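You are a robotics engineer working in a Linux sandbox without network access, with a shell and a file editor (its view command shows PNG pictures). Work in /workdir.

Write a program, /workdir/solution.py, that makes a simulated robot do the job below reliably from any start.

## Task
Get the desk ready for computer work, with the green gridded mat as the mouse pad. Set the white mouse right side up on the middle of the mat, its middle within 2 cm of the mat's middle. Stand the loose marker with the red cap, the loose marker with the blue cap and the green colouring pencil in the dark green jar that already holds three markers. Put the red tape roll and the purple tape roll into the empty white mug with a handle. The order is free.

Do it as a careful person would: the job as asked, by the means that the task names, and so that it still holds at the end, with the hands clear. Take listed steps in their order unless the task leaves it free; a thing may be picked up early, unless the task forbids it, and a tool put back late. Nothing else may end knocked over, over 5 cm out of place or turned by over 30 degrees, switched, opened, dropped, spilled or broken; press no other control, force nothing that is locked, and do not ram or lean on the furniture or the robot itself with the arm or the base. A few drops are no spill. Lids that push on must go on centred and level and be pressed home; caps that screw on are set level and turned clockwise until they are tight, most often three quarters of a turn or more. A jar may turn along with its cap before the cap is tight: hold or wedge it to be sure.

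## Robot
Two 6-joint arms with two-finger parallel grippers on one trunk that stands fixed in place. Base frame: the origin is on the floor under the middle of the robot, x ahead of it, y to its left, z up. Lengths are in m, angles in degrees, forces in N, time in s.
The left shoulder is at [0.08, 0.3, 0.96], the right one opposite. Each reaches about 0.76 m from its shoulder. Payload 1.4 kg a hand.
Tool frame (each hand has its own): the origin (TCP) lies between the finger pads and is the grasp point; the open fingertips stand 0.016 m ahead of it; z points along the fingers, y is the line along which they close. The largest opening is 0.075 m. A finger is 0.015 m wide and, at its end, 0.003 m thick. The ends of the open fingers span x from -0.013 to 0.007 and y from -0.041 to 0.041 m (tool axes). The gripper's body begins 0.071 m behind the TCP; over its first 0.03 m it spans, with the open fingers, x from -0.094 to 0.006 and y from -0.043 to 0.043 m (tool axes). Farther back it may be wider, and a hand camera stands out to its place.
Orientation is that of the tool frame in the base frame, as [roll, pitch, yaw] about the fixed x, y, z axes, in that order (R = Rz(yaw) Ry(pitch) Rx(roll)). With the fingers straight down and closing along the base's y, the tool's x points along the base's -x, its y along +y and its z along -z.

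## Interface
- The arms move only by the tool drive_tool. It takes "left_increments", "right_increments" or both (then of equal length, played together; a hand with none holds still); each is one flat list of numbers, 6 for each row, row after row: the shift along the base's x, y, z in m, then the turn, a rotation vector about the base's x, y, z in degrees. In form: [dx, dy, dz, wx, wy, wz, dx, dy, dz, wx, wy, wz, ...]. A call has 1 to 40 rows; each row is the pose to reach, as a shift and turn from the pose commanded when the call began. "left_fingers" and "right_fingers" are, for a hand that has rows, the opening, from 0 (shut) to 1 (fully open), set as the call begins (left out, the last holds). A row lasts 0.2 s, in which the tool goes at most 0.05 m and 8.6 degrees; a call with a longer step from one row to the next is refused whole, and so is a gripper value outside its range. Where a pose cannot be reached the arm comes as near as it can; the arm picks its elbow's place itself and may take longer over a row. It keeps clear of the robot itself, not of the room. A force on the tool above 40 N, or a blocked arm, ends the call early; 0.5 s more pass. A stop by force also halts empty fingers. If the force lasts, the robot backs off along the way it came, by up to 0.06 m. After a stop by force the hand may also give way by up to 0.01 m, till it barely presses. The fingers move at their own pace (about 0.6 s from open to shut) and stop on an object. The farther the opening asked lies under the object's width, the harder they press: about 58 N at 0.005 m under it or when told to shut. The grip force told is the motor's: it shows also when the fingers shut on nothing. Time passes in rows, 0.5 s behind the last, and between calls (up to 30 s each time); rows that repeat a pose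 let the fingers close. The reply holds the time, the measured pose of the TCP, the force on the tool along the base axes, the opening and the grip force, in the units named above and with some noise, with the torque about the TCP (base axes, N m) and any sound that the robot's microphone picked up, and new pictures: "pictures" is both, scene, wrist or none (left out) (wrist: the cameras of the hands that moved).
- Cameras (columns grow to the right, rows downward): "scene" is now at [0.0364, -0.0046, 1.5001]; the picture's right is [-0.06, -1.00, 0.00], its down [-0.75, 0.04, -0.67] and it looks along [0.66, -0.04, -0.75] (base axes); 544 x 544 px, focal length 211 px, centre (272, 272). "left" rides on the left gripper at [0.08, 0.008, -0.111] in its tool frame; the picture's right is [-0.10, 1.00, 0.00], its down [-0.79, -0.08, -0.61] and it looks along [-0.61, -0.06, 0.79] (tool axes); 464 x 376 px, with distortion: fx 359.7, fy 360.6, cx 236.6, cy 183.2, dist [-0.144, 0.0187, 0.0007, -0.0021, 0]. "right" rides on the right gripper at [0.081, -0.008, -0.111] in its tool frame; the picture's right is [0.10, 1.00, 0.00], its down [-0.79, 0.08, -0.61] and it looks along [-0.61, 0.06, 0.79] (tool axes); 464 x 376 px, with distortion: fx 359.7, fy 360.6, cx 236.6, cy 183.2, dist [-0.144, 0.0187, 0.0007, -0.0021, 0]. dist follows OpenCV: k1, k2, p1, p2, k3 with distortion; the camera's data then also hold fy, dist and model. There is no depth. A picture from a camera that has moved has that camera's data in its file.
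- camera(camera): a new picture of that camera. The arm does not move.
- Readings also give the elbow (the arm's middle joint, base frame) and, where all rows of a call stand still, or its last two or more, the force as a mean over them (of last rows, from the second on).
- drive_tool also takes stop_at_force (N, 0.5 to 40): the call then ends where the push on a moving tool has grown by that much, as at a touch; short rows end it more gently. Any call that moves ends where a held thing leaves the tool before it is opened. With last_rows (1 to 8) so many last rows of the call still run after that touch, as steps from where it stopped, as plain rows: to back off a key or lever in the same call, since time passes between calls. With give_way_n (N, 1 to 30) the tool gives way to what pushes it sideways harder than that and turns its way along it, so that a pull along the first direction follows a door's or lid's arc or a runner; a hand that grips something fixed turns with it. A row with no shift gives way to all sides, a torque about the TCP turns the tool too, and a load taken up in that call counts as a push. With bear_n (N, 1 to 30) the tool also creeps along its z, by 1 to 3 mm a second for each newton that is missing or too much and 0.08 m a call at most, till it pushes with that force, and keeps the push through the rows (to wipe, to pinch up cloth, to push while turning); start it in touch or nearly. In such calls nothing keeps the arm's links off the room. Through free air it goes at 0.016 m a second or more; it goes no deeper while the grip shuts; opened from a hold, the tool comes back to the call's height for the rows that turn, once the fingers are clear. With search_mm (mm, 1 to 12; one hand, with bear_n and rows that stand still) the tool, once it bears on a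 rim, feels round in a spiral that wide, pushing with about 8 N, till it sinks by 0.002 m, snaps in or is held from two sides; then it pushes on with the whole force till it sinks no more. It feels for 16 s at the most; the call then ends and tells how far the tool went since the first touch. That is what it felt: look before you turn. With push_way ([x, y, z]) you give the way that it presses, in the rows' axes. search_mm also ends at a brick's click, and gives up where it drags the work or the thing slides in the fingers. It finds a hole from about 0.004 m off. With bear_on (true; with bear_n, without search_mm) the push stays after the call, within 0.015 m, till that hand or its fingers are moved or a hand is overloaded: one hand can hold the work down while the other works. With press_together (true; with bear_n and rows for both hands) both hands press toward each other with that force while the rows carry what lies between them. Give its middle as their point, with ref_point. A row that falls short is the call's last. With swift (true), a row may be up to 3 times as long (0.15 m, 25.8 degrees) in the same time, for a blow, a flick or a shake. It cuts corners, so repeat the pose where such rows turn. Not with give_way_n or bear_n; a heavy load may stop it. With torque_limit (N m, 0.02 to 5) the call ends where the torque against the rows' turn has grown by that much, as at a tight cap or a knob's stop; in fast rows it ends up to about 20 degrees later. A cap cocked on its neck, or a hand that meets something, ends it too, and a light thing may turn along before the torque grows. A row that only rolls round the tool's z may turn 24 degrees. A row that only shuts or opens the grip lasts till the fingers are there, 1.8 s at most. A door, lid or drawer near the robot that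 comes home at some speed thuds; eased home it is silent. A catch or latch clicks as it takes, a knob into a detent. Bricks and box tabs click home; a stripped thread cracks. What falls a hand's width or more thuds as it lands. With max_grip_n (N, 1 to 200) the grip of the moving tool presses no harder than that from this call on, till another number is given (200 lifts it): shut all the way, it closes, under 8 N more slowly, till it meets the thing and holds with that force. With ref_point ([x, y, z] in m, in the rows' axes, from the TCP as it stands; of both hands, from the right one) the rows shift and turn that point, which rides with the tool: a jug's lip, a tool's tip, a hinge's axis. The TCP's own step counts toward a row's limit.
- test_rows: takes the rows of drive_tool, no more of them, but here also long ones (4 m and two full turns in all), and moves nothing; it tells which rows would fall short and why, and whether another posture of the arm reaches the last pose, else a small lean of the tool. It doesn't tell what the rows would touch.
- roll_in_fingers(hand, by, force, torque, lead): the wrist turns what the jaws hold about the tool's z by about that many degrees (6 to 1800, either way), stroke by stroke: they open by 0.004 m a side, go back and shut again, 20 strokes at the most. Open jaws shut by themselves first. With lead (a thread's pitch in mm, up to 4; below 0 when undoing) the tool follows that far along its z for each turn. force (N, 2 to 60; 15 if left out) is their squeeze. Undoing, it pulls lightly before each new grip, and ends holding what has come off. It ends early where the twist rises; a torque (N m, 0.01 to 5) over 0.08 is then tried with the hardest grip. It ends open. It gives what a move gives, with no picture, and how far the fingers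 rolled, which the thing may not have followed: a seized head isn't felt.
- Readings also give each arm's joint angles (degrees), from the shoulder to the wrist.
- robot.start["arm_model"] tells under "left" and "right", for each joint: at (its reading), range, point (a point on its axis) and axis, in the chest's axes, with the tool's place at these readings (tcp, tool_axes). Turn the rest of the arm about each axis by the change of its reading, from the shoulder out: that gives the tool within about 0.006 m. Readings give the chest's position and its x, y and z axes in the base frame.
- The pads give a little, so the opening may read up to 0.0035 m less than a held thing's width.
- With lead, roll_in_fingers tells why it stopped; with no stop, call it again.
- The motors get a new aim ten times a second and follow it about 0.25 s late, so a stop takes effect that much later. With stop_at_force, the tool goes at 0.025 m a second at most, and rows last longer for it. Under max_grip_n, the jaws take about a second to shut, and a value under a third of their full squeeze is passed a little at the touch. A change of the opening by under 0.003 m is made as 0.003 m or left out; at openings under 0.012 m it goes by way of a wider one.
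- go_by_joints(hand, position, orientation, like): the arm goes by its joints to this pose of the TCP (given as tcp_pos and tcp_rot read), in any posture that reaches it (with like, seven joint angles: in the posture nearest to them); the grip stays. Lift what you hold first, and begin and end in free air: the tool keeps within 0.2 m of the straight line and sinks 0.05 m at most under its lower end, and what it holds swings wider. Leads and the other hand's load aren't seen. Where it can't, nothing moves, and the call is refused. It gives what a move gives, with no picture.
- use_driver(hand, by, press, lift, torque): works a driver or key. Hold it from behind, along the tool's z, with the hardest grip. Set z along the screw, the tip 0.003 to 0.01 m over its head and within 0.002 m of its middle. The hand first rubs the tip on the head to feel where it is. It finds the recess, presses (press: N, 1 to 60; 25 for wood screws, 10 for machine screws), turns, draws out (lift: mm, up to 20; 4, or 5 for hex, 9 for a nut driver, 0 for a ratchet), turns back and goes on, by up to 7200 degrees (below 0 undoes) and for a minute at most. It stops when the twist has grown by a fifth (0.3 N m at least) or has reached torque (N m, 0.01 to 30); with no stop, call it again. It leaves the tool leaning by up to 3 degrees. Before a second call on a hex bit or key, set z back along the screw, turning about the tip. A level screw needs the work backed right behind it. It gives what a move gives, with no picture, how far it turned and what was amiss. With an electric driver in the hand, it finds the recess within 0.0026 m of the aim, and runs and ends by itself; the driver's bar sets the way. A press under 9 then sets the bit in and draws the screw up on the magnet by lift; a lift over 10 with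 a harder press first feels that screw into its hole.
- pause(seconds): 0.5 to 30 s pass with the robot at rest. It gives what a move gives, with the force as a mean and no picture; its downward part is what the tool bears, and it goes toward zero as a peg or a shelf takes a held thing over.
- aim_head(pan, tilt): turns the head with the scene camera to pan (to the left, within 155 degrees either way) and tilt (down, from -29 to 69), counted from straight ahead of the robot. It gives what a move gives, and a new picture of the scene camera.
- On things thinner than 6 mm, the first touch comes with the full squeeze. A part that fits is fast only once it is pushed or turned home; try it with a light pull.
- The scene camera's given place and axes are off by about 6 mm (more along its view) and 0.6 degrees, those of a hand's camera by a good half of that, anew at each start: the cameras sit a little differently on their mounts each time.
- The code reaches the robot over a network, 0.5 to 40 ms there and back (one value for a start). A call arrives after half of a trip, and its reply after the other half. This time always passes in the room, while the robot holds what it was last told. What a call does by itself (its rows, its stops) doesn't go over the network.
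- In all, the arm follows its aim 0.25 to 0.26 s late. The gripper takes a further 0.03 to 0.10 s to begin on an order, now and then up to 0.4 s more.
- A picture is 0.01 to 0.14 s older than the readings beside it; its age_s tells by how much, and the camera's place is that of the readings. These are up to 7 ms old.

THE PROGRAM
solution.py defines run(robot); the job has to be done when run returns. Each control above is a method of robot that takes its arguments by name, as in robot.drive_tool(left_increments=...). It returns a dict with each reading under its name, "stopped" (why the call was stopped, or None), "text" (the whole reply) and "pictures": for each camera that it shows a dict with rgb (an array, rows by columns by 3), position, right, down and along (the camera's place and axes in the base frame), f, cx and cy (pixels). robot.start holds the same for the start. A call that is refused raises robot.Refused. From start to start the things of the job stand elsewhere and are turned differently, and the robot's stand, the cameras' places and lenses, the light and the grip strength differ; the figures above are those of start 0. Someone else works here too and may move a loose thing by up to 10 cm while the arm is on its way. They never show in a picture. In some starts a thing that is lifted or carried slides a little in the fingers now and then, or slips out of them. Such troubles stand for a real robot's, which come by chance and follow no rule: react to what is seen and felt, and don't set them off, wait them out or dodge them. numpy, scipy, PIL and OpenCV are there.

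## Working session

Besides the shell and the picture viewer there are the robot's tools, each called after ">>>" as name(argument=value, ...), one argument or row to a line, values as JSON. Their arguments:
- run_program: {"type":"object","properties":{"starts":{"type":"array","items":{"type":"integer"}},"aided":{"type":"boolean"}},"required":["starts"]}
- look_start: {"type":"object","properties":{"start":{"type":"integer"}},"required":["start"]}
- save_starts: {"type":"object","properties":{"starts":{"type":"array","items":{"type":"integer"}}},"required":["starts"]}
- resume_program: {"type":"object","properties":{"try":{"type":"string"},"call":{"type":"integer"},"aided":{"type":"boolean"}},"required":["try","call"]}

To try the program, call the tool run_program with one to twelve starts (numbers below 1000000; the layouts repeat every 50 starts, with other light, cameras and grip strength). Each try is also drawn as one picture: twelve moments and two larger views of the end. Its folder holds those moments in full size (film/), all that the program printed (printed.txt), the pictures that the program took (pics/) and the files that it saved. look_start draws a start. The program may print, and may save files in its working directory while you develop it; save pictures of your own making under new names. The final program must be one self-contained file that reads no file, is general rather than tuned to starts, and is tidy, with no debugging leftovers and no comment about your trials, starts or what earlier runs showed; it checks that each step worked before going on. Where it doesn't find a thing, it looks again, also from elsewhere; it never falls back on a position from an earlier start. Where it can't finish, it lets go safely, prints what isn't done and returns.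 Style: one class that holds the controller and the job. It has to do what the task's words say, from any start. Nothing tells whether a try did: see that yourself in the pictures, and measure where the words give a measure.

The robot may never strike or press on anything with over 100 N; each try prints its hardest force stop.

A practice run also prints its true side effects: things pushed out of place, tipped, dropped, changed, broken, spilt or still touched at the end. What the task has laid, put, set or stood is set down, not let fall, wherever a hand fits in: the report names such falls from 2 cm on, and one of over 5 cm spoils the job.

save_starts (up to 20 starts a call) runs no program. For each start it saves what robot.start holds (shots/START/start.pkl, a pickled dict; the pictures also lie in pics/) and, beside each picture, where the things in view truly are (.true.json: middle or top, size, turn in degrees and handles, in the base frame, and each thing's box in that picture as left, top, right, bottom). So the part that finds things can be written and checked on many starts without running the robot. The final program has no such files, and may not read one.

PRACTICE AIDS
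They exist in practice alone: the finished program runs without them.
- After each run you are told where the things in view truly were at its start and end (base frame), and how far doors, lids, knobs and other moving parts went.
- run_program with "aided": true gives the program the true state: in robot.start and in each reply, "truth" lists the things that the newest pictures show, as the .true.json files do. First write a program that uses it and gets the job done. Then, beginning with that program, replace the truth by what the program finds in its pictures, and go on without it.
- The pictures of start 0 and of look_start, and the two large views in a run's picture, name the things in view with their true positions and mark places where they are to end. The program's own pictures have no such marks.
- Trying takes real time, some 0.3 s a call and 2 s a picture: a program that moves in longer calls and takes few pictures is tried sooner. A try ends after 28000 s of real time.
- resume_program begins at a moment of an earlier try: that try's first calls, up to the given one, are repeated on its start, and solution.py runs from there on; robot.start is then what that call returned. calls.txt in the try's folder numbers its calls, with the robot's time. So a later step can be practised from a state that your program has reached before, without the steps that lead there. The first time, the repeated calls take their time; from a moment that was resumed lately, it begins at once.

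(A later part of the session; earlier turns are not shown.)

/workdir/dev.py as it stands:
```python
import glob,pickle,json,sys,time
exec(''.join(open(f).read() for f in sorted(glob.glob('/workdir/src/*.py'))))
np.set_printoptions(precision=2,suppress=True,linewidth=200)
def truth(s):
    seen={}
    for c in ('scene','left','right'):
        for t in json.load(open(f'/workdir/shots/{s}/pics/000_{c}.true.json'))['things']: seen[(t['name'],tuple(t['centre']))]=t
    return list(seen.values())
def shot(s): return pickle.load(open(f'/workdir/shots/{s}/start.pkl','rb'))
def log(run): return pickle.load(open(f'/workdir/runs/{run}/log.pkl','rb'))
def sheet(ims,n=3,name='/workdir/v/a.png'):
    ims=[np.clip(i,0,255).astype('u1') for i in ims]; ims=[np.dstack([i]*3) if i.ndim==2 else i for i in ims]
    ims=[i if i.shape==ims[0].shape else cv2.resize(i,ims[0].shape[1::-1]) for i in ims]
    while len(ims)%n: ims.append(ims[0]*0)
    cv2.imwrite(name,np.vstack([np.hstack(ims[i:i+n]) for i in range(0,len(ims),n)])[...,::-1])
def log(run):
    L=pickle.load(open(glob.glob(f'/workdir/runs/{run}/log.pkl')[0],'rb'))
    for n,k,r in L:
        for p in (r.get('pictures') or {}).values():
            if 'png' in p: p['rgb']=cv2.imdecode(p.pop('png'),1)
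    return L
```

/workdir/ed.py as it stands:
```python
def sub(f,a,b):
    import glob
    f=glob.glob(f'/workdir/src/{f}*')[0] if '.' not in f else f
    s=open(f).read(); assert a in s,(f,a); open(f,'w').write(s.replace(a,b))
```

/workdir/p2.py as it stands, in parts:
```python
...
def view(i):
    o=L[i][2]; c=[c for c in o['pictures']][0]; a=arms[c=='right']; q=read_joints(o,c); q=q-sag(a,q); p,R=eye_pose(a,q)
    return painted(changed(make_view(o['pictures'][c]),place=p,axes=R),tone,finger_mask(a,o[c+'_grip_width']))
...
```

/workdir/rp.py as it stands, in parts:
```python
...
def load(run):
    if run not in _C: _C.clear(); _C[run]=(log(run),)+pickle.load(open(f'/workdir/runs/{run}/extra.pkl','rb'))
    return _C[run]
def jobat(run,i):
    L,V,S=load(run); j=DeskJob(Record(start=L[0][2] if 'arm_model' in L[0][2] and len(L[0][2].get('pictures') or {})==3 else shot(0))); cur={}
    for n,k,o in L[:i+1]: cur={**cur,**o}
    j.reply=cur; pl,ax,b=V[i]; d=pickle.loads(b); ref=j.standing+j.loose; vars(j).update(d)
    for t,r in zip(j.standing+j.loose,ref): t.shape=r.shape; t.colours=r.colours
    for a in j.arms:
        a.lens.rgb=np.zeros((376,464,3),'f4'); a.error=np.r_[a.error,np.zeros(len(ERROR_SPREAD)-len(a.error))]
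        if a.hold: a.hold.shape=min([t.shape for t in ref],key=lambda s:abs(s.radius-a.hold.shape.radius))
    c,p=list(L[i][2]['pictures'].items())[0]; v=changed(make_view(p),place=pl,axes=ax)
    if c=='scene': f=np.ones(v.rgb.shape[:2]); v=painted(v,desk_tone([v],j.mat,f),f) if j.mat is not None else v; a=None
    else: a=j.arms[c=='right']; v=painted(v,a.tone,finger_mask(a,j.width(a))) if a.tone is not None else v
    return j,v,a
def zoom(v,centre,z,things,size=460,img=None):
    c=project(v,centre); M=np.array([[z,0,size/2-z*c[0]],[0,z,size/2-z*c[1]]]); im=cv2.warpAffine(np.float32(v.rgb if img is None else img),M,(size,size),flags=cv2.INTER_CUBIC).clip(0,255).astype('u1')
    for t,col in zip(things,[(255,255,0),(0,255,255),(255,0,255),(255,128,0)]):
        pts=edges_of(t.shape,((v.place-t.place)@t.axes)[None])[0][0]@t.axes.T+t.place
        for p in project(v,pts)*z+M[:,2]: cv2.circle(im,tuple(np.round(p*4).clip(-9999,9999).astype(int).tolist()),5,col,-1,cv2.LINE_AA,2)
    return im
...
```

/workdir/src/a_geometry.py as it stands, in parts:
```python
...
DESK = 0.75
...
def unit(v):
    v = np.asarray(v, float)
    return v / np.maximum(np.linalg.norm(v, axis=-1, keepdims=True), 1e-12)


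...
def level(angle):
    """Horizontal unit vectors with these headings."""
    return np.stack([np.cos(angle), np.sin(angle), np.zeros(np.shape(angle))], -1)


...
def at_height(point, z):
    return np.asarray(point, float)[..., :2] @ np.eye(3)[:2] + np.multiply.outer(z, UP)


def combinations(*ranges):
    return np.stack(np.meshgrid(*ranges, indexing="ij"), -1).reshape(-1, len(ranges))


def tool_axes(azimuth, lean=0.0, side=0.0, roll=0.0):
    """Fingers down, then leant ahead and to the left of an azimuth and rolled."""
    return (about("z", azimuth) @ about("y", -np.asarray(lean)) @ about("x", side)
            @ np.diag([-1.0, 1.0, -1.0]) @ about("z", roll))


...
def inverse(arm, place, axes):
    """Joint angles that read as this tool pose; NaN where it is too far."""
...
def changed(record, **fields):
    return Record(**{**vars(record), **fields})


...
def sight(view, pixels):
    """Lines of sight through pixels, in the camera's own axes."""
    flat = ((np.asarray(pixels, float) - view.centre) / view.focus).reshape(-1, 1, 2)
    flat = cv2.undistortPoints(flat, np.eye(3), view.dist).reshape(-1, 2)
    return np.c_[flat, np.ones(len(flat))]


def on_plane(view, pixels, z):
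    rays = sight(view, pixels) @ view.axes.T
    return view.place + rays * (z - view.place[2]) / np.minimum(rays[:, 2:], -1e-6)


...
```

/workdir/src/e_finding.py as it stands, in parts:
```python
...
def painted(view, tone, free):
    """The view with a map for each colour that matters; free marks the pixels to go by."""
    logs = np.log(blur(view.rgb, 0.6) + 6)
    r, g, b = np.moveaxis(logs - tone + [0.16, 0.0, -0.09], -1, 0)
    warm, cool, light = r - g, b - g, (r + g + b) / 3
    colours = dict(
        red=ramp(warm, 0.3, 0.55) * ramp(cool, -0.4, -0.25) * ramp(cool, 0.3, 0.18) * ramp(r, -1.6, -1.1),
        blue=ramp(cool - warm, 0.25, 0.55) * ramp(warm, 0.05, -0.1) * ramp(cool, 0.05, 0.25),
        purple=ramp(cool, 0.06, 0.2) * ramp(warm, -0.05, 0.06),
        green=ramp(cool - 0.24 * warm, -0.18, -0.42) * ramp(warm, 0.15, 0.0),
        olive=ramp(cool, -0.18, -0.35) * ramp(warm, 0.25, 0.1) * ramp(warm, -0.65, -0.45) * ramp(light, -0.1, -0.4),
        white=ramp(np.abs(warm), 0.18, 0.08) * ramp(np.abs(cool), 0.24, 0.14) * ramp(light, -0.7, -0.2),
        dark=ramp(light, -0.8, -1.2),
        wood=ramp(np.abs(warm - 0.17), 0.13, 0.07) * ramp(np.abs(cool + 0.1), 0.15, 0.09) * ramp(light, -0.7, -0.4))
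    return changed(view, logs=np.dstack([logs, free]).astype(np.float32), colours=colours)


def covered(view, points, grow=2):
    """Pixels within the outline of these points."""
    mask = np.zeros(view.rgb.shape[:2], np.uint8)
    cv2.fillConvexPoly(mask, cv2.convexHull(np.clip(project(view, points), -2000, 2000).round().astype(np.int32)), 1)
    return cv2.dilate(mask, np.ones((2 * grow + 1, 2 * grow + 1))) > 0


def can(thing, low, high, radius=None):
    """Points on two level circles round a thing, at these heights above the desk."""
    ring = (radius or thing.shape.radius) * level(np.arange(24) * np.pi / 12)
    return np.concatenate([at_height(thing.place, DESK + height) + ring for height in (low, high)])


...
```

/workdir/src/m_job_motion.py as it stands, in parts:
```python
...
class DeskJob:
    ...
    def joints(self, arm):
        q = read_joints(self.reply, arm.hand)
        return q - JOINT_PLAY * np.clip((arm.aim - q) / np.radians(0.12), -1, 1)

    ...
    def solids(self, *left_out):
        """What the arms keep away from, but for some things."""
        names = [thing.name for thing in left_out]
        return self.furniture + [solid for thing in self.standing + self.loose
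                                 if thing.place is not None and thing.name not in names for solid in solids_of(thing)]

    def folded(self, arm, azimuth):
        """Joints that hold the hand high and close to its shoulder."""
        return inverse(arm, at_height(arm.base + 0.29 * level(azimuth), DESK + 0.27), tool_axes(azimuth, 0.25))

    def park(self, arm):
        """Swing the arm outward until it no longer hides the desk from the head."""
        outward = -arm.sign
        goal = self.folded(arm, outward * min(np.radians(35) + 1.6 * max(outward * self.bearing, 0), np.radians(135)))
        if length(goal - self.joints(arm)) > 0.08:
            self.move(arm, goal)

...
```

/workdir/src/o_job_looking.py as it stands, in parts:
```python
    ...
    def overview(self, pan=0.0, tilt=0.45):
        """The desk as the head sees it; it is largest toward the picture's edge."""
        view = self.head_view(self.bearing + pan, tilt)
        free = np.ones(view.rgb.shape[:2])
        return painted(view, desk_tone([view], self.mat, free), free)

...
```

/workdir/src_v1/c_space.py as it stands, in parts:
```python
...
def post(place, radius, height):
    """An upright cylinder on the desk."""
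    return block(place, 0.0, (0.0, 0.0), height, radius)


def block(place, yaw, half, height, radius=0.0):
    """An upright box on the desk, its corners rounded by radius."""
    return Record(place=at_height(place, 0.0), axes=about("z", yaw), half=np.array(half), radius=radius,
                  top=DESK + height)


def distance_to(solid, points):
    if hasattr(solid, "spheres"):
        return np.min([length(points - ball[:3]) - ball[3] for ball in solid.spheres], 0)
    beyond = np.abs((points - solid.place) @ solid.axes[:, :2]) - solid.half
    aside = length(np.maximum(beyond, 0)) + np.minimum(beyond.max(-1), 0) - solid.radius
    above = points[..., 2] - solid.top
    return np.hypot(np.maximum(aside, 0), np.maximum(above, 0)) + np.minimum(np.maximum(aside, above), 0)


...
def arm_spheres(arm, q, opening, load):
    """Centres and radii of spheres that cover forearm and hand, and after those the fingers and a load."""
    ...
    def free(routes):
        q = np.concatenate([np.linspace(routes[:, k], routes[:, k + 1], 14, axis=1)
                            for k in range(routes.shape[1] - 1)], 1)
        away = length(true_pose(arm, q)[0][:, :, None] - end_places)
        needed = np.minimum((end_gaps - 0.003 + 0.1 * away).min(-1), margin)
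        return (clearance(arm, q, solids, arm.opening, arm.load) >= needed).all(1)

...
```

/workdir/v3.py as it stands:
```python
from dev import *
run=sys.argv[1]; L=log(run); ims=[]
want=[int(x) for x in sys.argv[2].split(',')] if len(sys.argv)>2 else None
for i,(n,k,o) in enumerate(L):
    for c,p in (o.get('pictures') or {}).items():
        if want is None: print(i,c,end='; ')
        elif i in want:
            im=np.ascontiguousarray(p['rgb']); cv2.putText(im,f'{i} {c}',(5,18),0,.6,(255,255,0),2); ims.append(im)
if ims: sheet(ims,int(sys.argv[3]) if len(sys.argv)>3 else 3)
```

View /workdir/v/a.png

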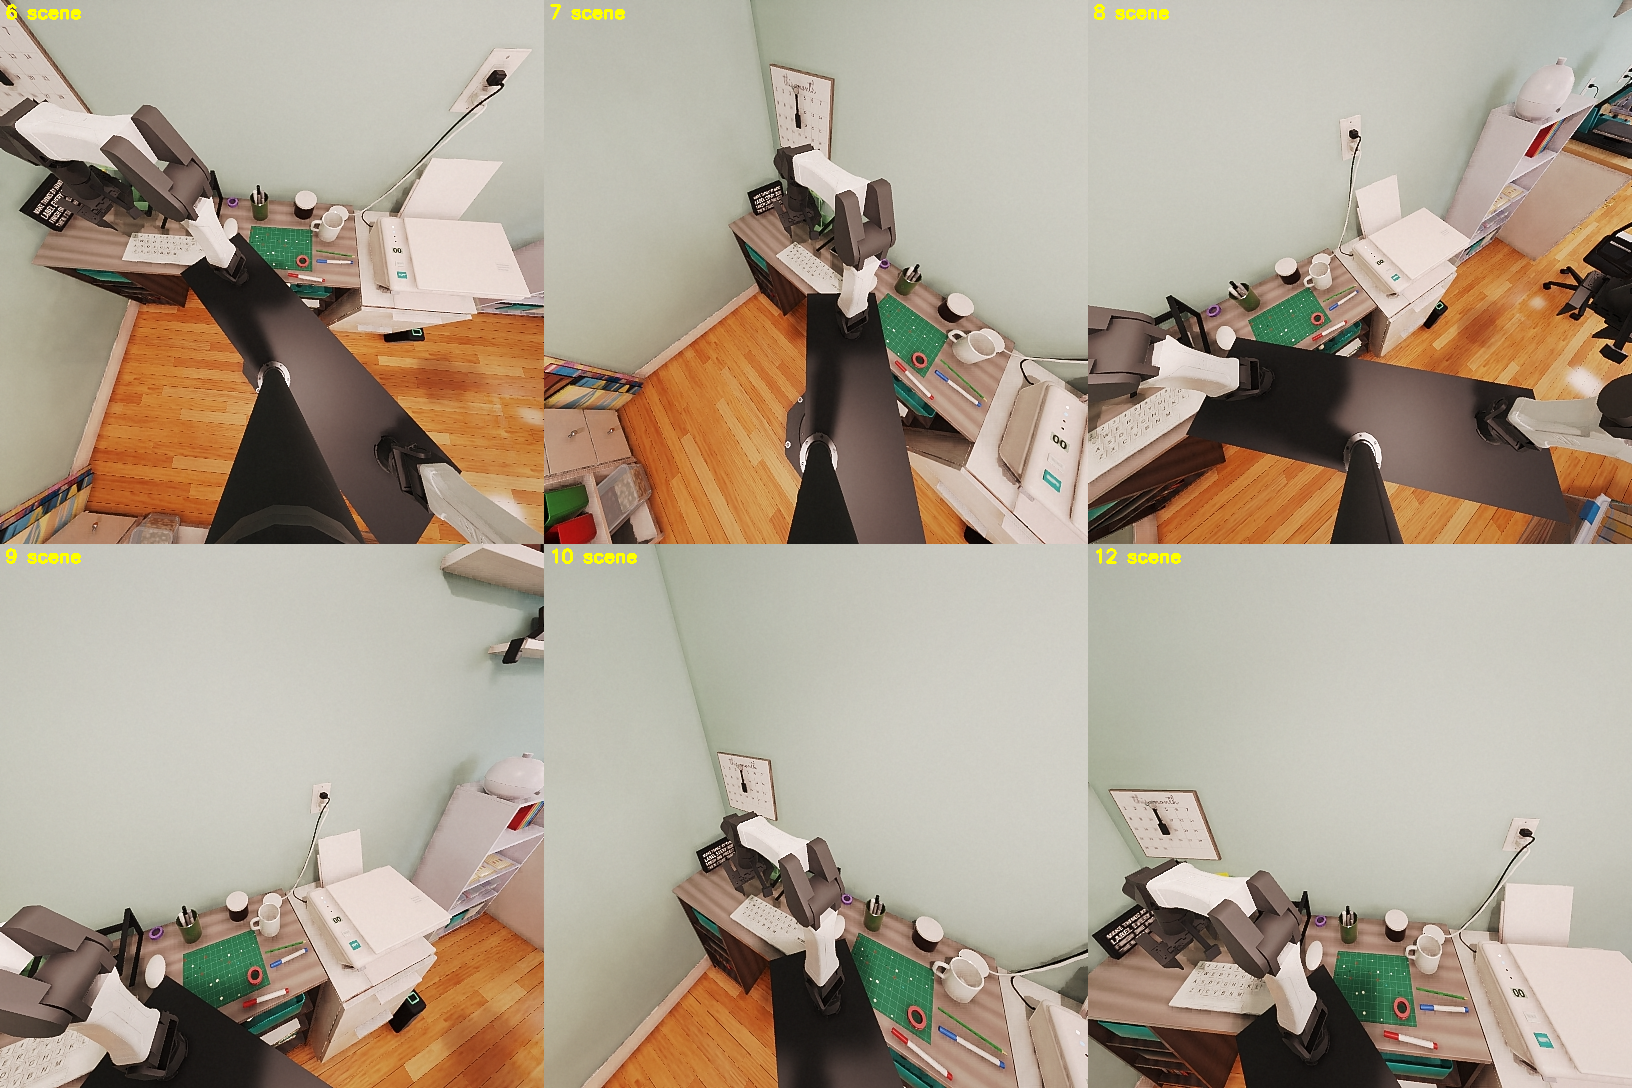

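View /workdir/v/b.png

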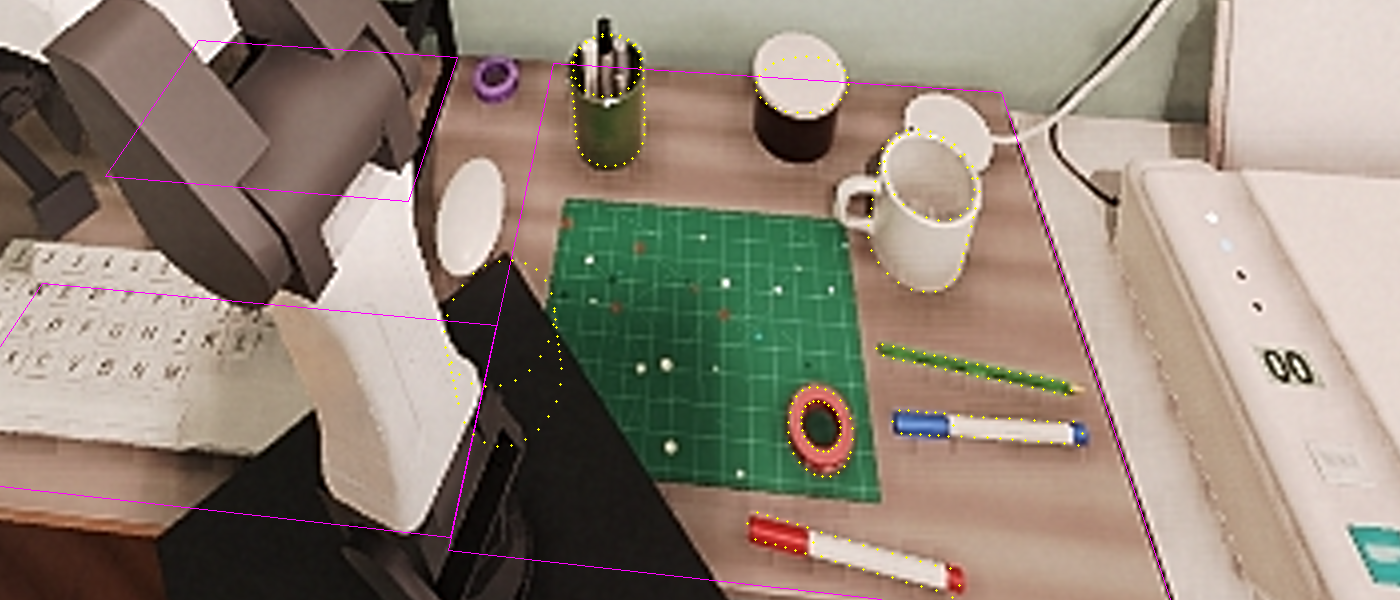

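```bash
cd /workdir && cat t2.py tworld.py && python3 -c "
from dev import *
for s in range(36):
    st=shot(s); T=truth(s)
    m=[t for t in T if 'mat' in t['name']][0]
    print(s, st['head pan, tilt'], m['centre'][:2], m['yaw'], st['chest position'], st['left_tcp_pos'], st['right_tcp_pos'])
"
```

```text
from dev import *
exec(open('tworld.py').read())
def fake(s):
    st=shot(s); j=DeskJob(Record(start=st)); T=truth(s); th=true_things(T)
    key=[t for t in T if t['name']=='keyboard enter key']
    if not key or len(th)<8: return None
    yaw=np.radians(45) if s==9 else 0
    j.furniture=true_furniture(key[0]['centre'],yaw); mt=[t for t in T if t['name']=='craft mat'][0]
    j.mat=np.r_[mt['centre'][:2],np.radians(mt['yaw'])]; j.desk=block(j.mat,yaw,(.2,.3),0); j.bearing=heading(j.mat)
    th['mug'].place=th['mug'].place-th['mug'].axes[:,0]*.0185
    R=about('z',yaw); rs=sorted(('r0','r1'),key=lambda n:(th[n].place@R)[1]); ms=sorted(('m0','m1'),key=lambda n:(th[n].place@R)[0])
    for t,n in zip([j.mug,j.jar]+j.loose,['mug','jar']+rs+ms+['pencil','mouse']): t.place,t.axes=th[n].place,th[n].axes
    return j
if __name__=='__main__':
  for s in map(int,sys.argv[1].split(',')):
    j=fake(s)
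    if j is None: print(s,'missing'); continue
    o=[]
    for t in j.loose:
        t0=time.time()
        try: g=j.plan(t); o.append(f'{g.arm.hand[0]}{">"+g.relay.hand[0] if g.relay else ""} {g.cost:.1f} ({time.time()-t0:.0f}s)')
        except RuntimeError as e: o.append('XXX')
        t.place=None; t.done=True
    print(s,' | '.join(o),flush=True)
def true_things(T):
    """things and furniture from truth lists (dev only)"""
    out={}; jar=[t for t in T if t['name']=='marker jar']
    def mk(name,shape,t,off=0.,yaw0=0.):
        R=about('z',np.radians(t.get('yaw',0))+yaw0)
        out[name]=Record(name=name,shape=shape,place=np.array(t['centre'])+R[:,0]*off,axes=R,tilt=t.get('tilt'))
    nm=nr=0
    for t in T:
        n=t['name']
        if n=='wireless mouse': mk('mouse',MOUSE,t,0,np.pi/2)
        if n=='marker jar': mk('jar',JAR,t)
        if n=='blank mug': mk('mug',MUG,t)
        if n=='colouring pencil': mk('pencil',PENCIL,t)
        if n=='paint marker' and t['centre'][2]<.8: mk('m%d'%nm,MARKER,t); nm+=1
        if n=='washi tape roll': mk('r%d'%nr,ROLL,t); nr+=1
    return out
def true_furniture(key,yaw=0.):
    R=about('z',yaw); o=np.array([key[0],key[1],0])-R@[.437,.34,0]
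    def b(x0,x1,y0,y1,h): return block(o+R@[(x0+x1)/2,(y0+y1)/2,0],yaw,((x1-x0)/2,(y1-y0)/2),h)
    return [b(.3,.75,-.75,-.315,.17),b(.75,1.,-1,1,1.),b(.52,.713,.312,.6,.155),b(.38,.5,.30,.7,.016),post(o+R@[.66,-.045,0],.042,.085)]
def vessel_solids(th):
    m=th['mug']; return [solid_of(m),block(m.place+m.axes[:,0]*.055,heading(m.axes[:,0]),(.016,0),.085,.007)],[solid_of(th['jar']),post(th['jar'].place,.024,.146)]
0 [-3.2, 48.3] [0.48, 0.09] 90.0 [0.0, 0.0002, 0.9602] [0.3965, 0.3032, 0.8862] [0.3882, -0.2221, 0.8856]
1 [-9.5, 45.5] [0.519, 0.05] -180.0 [0.0, -0.0001, 0.9599] [0.3982, 0.2999, 0.8852] [0.3077, -0.302, 0.8843]
2 [-9.1, 45.3] [0.48, 0.04] 90.0 [-0.0, -0.0001, 0.96] [0.397, 0.3005, 0.8857] [0.3052, -0.2995, 0.8844]
3 [-3.2, 59.6] [0.413, 0.048] -6.0 [-0.0001, 0.0, 0.9601] [0.3985, 0.2996, 0.8864] [0.3978, -0.3015, 0.8855]
4 [-10.9, 48.9] [0.473, 0.0] -1.0 [-0.0, 0.0001, 0.9599] [0.3971, 0.3026, 0.8857] [0.398, -0.2993, 0.8844]
5 [-3.7, 62.9] [0.48, 0.09] 90.0 [0.0001, -0.0001, 0.9599] [0.3987, 0.2992, 0.8873] [0.3886, -0.2214, 0.886]
6 [5.7, 50.0] [0.48, 0.09] 90.0 [-0.0, 0.0001, 0.9598] [0.3997, 0.299, 0.887] [0.3891, -0.2215, 0.8861]
7 [-7.8, 51.9] [0.43, -0.01] 90.0 [0.0001, -0.0, 0.9598] [0.3945, 0.3017, 0.8879] [0.3983, -0.2992, 0.8848]
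8 [7.0, 57.5] [0.452, 0.12] -176.0 [0.0, -0.0001, 0.9598] [0.3982, 0.2997, 0.8869] [0.3859, -0.2226, 0.8861]
9 [52.1, 57.0] [0.276, 0.332] 135.0 [0.0001, 0.0001, 0.96] [0.1592, 0.5399, 0.8891] [0.3939, -0.2999, 0.8846]
10 [5.5, 48.8] [0.48, 0.04] 90.0 [-0.0, 0.0, 0.96] [0.3934, 0.3028, 0.8906] [0.3063, -0.3001, 0.8844]
11 [-3.0, 55.8] [0.53, 0.04] 90.0 [0.0001, 0.0001, 0.9599] [0.397, 0.2996, 0.885] [0.3069, -0.3022, 0.8845]
12 [11.7, 54.8] [0.48, 0.09] 90.0 [0.0002, -0.0001, 0.9599] [0.3974, 0.2988, 0.8865] [0.3882, -0.2223, 0.886]
13 [-0.6, 55.0] [0.48, 0.04] 90.0 [0.0001, 0.0001, 0.96] [0.3973, 0.3009, 0.8854] [0.3056, -0.2977, 0.8845]
14 [6.9, 60.1] [0.48, 0.04] 90.0 [0.0, 0.0001, 0.9597] [0.3965, 0.3001, 0.8858] [0.304, -0.2992, 0.8846]
15 [6.2, 46.4] [0.489, 0.046] 1.0 [-0.0001, -0.0, 0.9601] [0.3977, 0.2995, 0.8858] [0.3073, -0.3024, 0.8847]
16 [-1.0, 57.2] [0.444, 0.061] -174.0 [0.0, -0.0001, 0.9601] [0.3974, 0.2991, 0.8852] [0.3055, -0.3003, 0.8848]
17 [-16.8, 64.9] [0.48, -0.01] 90.0 [-0.0001, -0.0001, 0.9601] [0.394, 0.3009, 0.8885] [0.3972, -0.2996, 0.8845]
18 [-13.3, 44.8] [0.53, -0.01] 90.0 [0.0001, 0.0001, 0.96] [0.3971, 0.3016, 0.8852] [0.3977, -0.3, 0.8843]
19 [-1.8, 44.6] [0.53, 0.04] 90.0 [-0.0002, -0.0001, 0.9601] [0.3992, 0.3006, 0.8854] [0.3069, -0.3018, 0.8847]
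20 [1.6, 50.9] [0.48, 0.09] 90.0 [-0.0001, -0.0, 0.96] [0.3928, 0.2996, 0.8894] [0.3889, -0.2228, 0.8857]
21 [-8.2, 52.8] [0.48, 0.04] 90.0 [0.0002, -0.0003, 0.9601] [0.398, 0.3035, 0.8856] [0.3086, -0.2993, 0.8844]
22 [5.5, 48.3] [0.48, 0.04] 90.0 [0.0002, 0.0001, 0.9599] [0.4001, 0.3029, 0.8855] [0.3073, -0.2995, 0.8846]
23 [7.0, 47.5] [0.53, 0.04] 90.0 [0.0, -0.0, 0.9601] [0.3972, 0.303, 0.8844] [0.3057, -0.3008, 0.8842]
24 [1.7, 57.3] [0.43, 0.04] 90.0 [-0.0001, 0.0001, 0.9599] [0.3972, 0.2996, 0.8868] [0.3989, -0.2975, 0.8859]
25 [2.6, 56.3] [0.449, 0.024] -7.0 [0.0, 0.0001, 0.96] [0.3969, 0.3023, 0.8853] [0.3968, -0.2997, 0.8842]
26 [-2.0, 48.9] [0.53, -0.01] 90.0 [0.0, 0.0, 0.9597] [0.395, 0.2999, 0.8912] [0.3974, -0.3028, 0.8845]
27 [-4.1, 58.6] [0.48, 0.04] 90.0 [-0.0, 0.0001, 0.9601] [0.3976, 0.2995, 0.8851] [0.3046, -0.2983, 0.8842]
28 [-2.6, 46.1] [0.48, -0.01] 90.0 [-0.0001, -0.0001, 0.9599] [0.3975, 0.3028, 0.8852] [0.3938, -0.3032, 0.8847]
29 [2.5, 50.6] [0.53, 0.09] 90.0 [-0.0001, -0.0, 0.9599] [0.3974, 0.3005, 0.8849] [0.3071, -0.2989, 0.8843]
30 [-4.3, 54.0] [0.48, -0.01] 90.0 [-0.0, 0.0002, 0.9598] [0.3963, 0.3019, 0.8855] [0.3985, -0.2993, 0.8846]
31 [16.5, 52.9] [0.492, 0.116] -1.0 [0.0002, 0.0, 0.9601] [0.3984, 0.2966, 0.886] [0.3066, -0.2997, 0.8849]
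32 [-1.4, 60.6] [0.48, 0.04] 90.0 [0.0, -0.0001, 0.9601] [0.3981, 0.3011, 0.8862] [0.3078, -0.2998, 0.8846]
33 [-3.1, 53.0] [0.48, 0.04] 90.0 [0.0, 0.0002, 0.9601] [0.3977, 0.2982, 0.885] [0.3058, -0.2998, 0.8841]
34 [-6.3, 60.9] [0.53, -0.01] 90.0 [-0.0001, -0.0001, 0.96] [0.3979, 0.3032, 0.8855] [0.3977, -0.3025, 0.8845]
35 [-6.1, 61.2] [0.48, 0.04] 90.0 [0.0002, -0.0, 0.96] [0.3981, 0.3009, 0.8853] [0.3062, -0.2998, 0.8841]
```

```bash
cd /workdir && python3 v3.py 008_start5 | cut -c1-300; python3 -c "
from rp import *
L,V,S=load('008_start5')
ims=[]
for i in (7,10):
    j,v,a=jobat('008_start5',i); ims.append(zoom(v,np.array([.55,.5,.8]),2.5,[],700))
sheet(ims,2)
print(sorted({t['name'] for s in range(10) for t in truth(s)}))
for t in truth(9): print(t['name'],t['centre'],t.get('size'))
"
```

```text
0 scene; 0 right; 0 left; 3 scene; 6 scene; 7 scene; 8 scene; 9 scene; 10 scene; 11 scene; 12 scene; 14 left; 16 left; 18 left; 20 left; 22 left; 24 left; 26 left; 28 left; 30 scene; 32 right; 34 right; 36 right; 38 right; 40 right; 42 right; 44 right; 46 right; 48 scene; 50 left; 53 right; 55 scene
['blank mug', 'colouring pencil', 'craft mat', 'keyboard delete key', 'keyboard enter key', 'keyboard k key', 'keyboard l key', 'keyboard o key', 'keyboard p key', 'keyboard zero key', 'laptop stand', 'marker jar', 'paint marker', 'phone', 'printer copy key', 'printer ink door', 'printer test page key', 'washi tape roll', 'wireless mouse']
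wireless mouse [0.174, 0.528, 0.766] [0.058, 0.095, 0.033]
craft mat [0.276, 0.332, 0.751] [0.26, 0.19, 0.002]
paint marker [0.264, 0.17, 0.756] [0.14, 0.014, 0.012]
marker jar [0.32, 0.513, 0.8] [0.074, 0.072, 0.1]
paint marker [0.394, 0.145, 0.756] [0.14, 0.014, 0.012]
colouring pencil [0.424, 0.167, 0.753] [0.158, 0.007, 0.007]
washi tape roll [0.297, 0.226, 0.759] [0.046, 0.046, 0.015]
blank mug [0.454, 0.268, 0.797] [0.117, 0.08, 0.095]
washi tape roll [0.264, 0.637, 0.757] [0.046, 0.046, 0.015]
keyboard delete key [0.07, 0.544, 0.763] None
paint marker [0.304, 0.514, 0.824] [0.014, 0.012, 0.14]
keyboard enter key [0.033, 0.514, 0.763] None
paint marker [0.33, 0.526, 0.824] [0.014, 0.012, 0.14]
paint marker [0.327, 0.498, 0.824] [0.014, 0.012, 0.14]
laptop stand [0.096, 0.704, 0.826] [0.236, 0.193, 0.152]
phone [0.095, 0.704, 0.754] [0.072, 0.145, 0.009]
```

View /workdir/v/a.png

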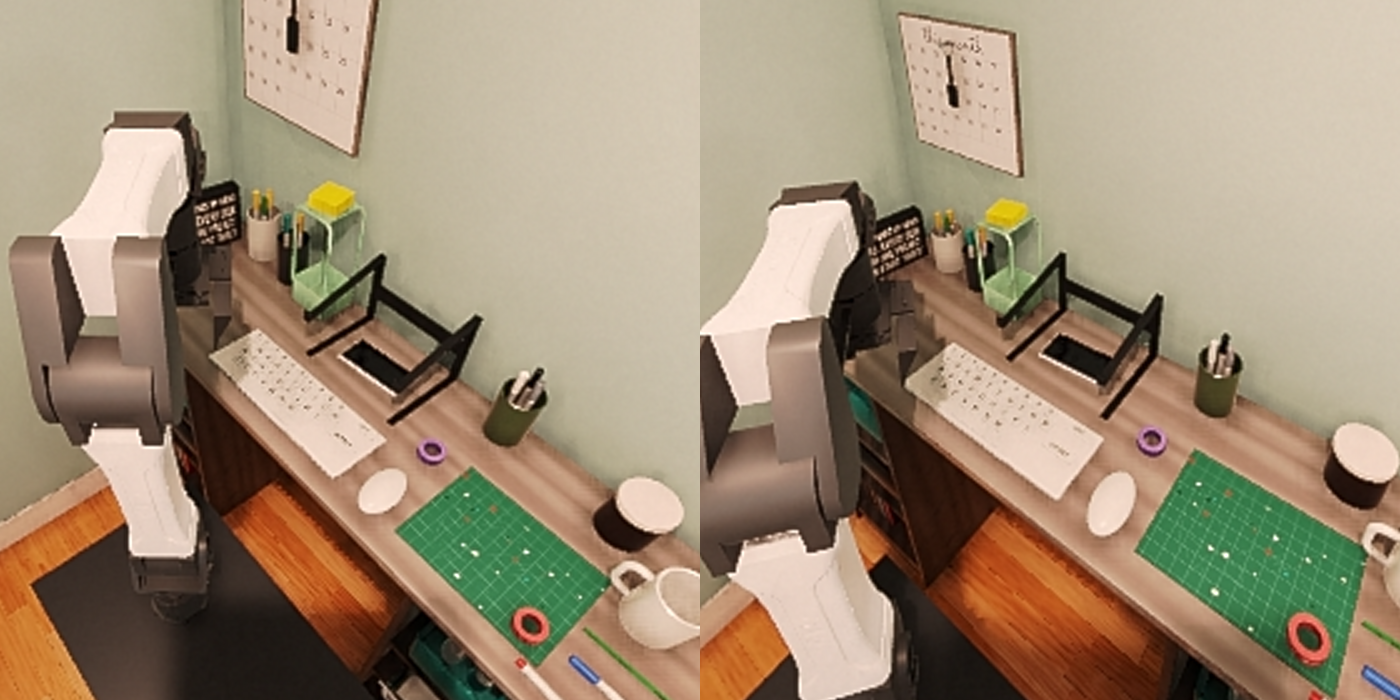

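```bash
cd /workdir && cp -r src src_v2 && python3 - <<'E'
from ed import sub
sub('c_','''def distance_to(solid, points):''','''# The robot's own mounting plate, shoulders and neck.
OWN_BODY = [block((0.04, 0.0), 0.0, (0.12, 0.41), 0.145), post((0.06, 0.3), 0.05, 0.25),
            post((0.06, -0.3), 0.05, 0.25), post((0.0, 0.0), 0.04, 0.8)]


def distance_to(solid, points):''')
sub('m_','return self.furniture + [solid for thing in self.standing + self.loose\n                                 if',
 'return OWN_BODY + self.furniture + [solid for thing in self.standing + self.loose\n                                            if')
sub('m_','''    def folded(self, arm, azimuth):
        """Joints that hold the hand high and close to its shoulder."""
        return inverse(arm, at_height(arm.base + 0.29 * level(azimuth), DESK + 0.27), tool_axes(azimuth, 0.25))
''','''    def folded(self, arm, azimuth, out=0.29):
        """Joints that hold the hand high and close to its shoulder."""
        return inverse(arm, at_height(arm.base + out * level(azimuth), DESK + 0.27), tool_axes(azimuth, 0.25))
''')
sub('m_','''        outward = -arm.sign
        goal = self.folded(arm, outward * min(np.radians(35) + 1.6 * max(outward * self.bearing, 0), np.radians(135)))
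''','''        aside = np.clip(-arm.sign * self.bearing, 0.0, 0.85)
        goal = self.folded(arm, -arm.sign * (0.6 + 2.1 * aside), 0.29 + 0.2 * aside)
''')
sub('e_','''def can(thing,''','''def robot_mask(view, arms, postures):
    """Pixels of the head camera that the robot leaves free."""
    plate, corners = OWN_BODY[0], combinations(*[(-1, 1)] * 3)
    hidden = covered(view, at_height(plate.place + corners * np.r_[plate.half, 0], plate.top))
    for arm, q in zip(arms, postures):
        centres, radii = arm_spheres(arm, q, arm.opening, arm.load)
        balls = centres[:, None] + 0.75 * radii[:, None, None] * corners
        upper = np.r_[balls[4], arm.base + 0.035 * corners, at_height(arm.base, plate.top) + 0.045 * corners]
        for part in (upper, balls[1:5], np.delete(balls, [2, 3, 4], 0)):
            part = part.reshape(-1, 3)
            if ((part - view.place) @ view.axes[:, 2]).min() > 0.02:
                hidden |= covered(view, part, 0)
    return 1.0 - hidden


def can(thing,''')
sub('e_','''    return changed(view, logs=np.dstack([logs, free]).astype(np.float32), colours=colours)''',
'''    return changed(view, logs=np.dstack([logs, free]).astype(np.float32),
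                   colours={name: colour * free for name, colour in colours.items()})''')
sub('o_','''        free = np.ones(view.rgb.shape[:2])
''','''        free = robot_mask(view, self.arms, [self.joints(arm) for arm in self.arms])
''')
sub('rp.py','f=np.ones(v.rgb.shape[:2]);','f=robot_mask(v,j.arms,[j.joints(a) for a in j.arms]);')
E
python3 -c "
from rp import *
ims=[]
for r,ii in (('008_start9',(12,7,8)),('008_start5',(12,55,7))):
  for i in ii:
    j,v,a=jobat(r,i); f=robot_mask(v,j.arms,[j.joints(a) for a in j.arms]); im=v.rgb.copy(); im[f<.5]=im[f<.5]*.6+[100,0,100]; ims.append(im)
sheet(ims,3)
"
```

```text
(no output)
```

View /workdir/v/a.png

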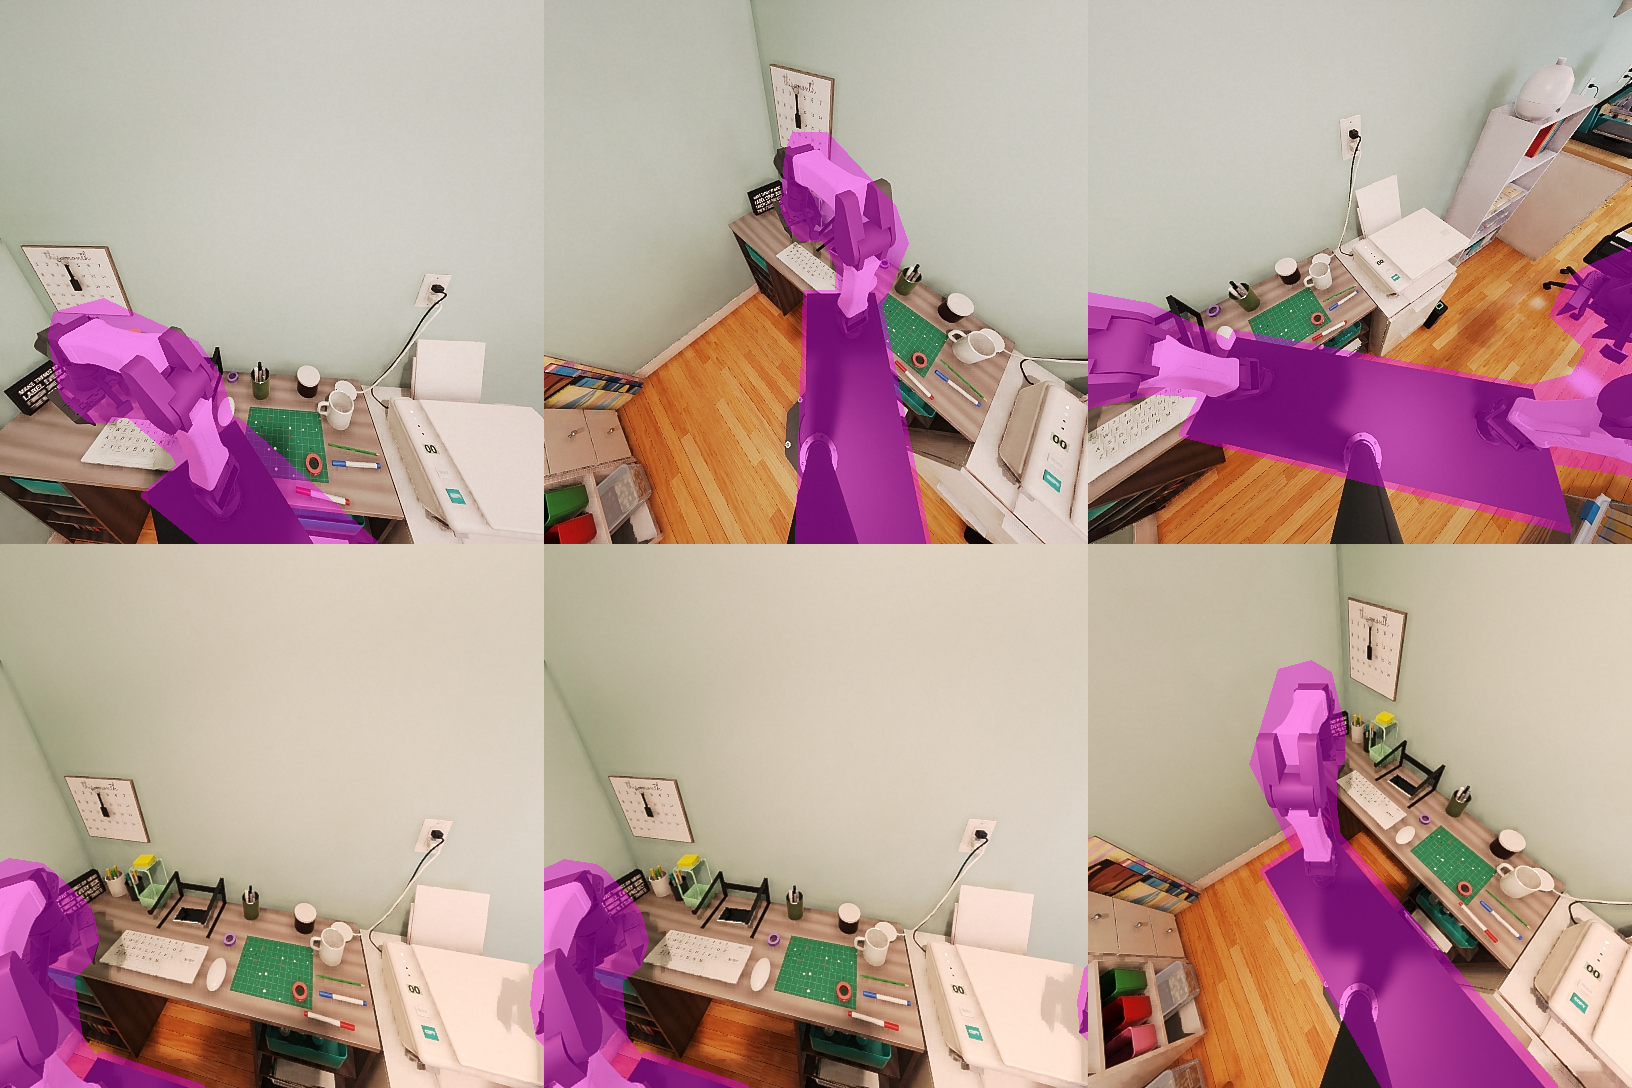

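```bash
cd /workdir && python3 - <<'E'
import re
s=open('src/e_finding.py').read()
a=s.index('def robot_mask'); b=s.index('def can(')
s=s[:a]+'''def robot_mask(view, arms, postures):
    """Pixels of the head camera that the robot leaves free."""
    plate, pixels = OWN_BODY[0], combinations(*map(np.arange, view.rgb.shape[:2]))[:, ::-1]
    free = distance_to(plate, on_plane(view, pixels, plate.top)) > 0.001
    rays = unit(sight(view, pixels) @ view.axes.T)
    for arm, q in zip(arms, postures):
        balls = np.column_stack(arm_spheres(arm, q, arm.opening, arm.load))
        upper = np.linspace(np.r_[arm.base, 0.032], balls[4] * [1, 1, 1, 0.75], 8)
        for ball in np.r_[balls, upper, np.linspace(balls[1], balls[4], 8)]:
            away = ball[:3] - view.place
            free &= rays @ away < np.sqrt(max(away @ away - ball[3] ** 2, 0.0))
    return free.reshape(view.rgb.shape[:2]).astype(np.float32)


'''+s[b:]
open('src/e_finding.py','w').write(s)
from ed import sub
sub('c_','block((0.04, 0.0), 0.0, (0.12, 0.41), 0.145)','block((0.038, 0.0), 0.0, (0.118, 0.41), 0.145)')
E
python3 -c "
from rp import *
ims=[]
for r,ii in (('008_start9',(12,7,8)),):
  for i in ii:
    j,v,a=jobat(r,i); t=time.time(); f=robot_mask(v,j.arms,[j.joints(a) for a in j.arms]); print(time.time()-t); im=v.rgb.copy(); im[f<.5]=im[f<.5]*.7+[70,0,70]; ims.append(zoom(v,np.array([.15,.4,.85]),2,[],560,im))
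sheet(ims,3)
"
```

```text
0.1042022705078125
0.10907101631164551
0.1106112003326416
```

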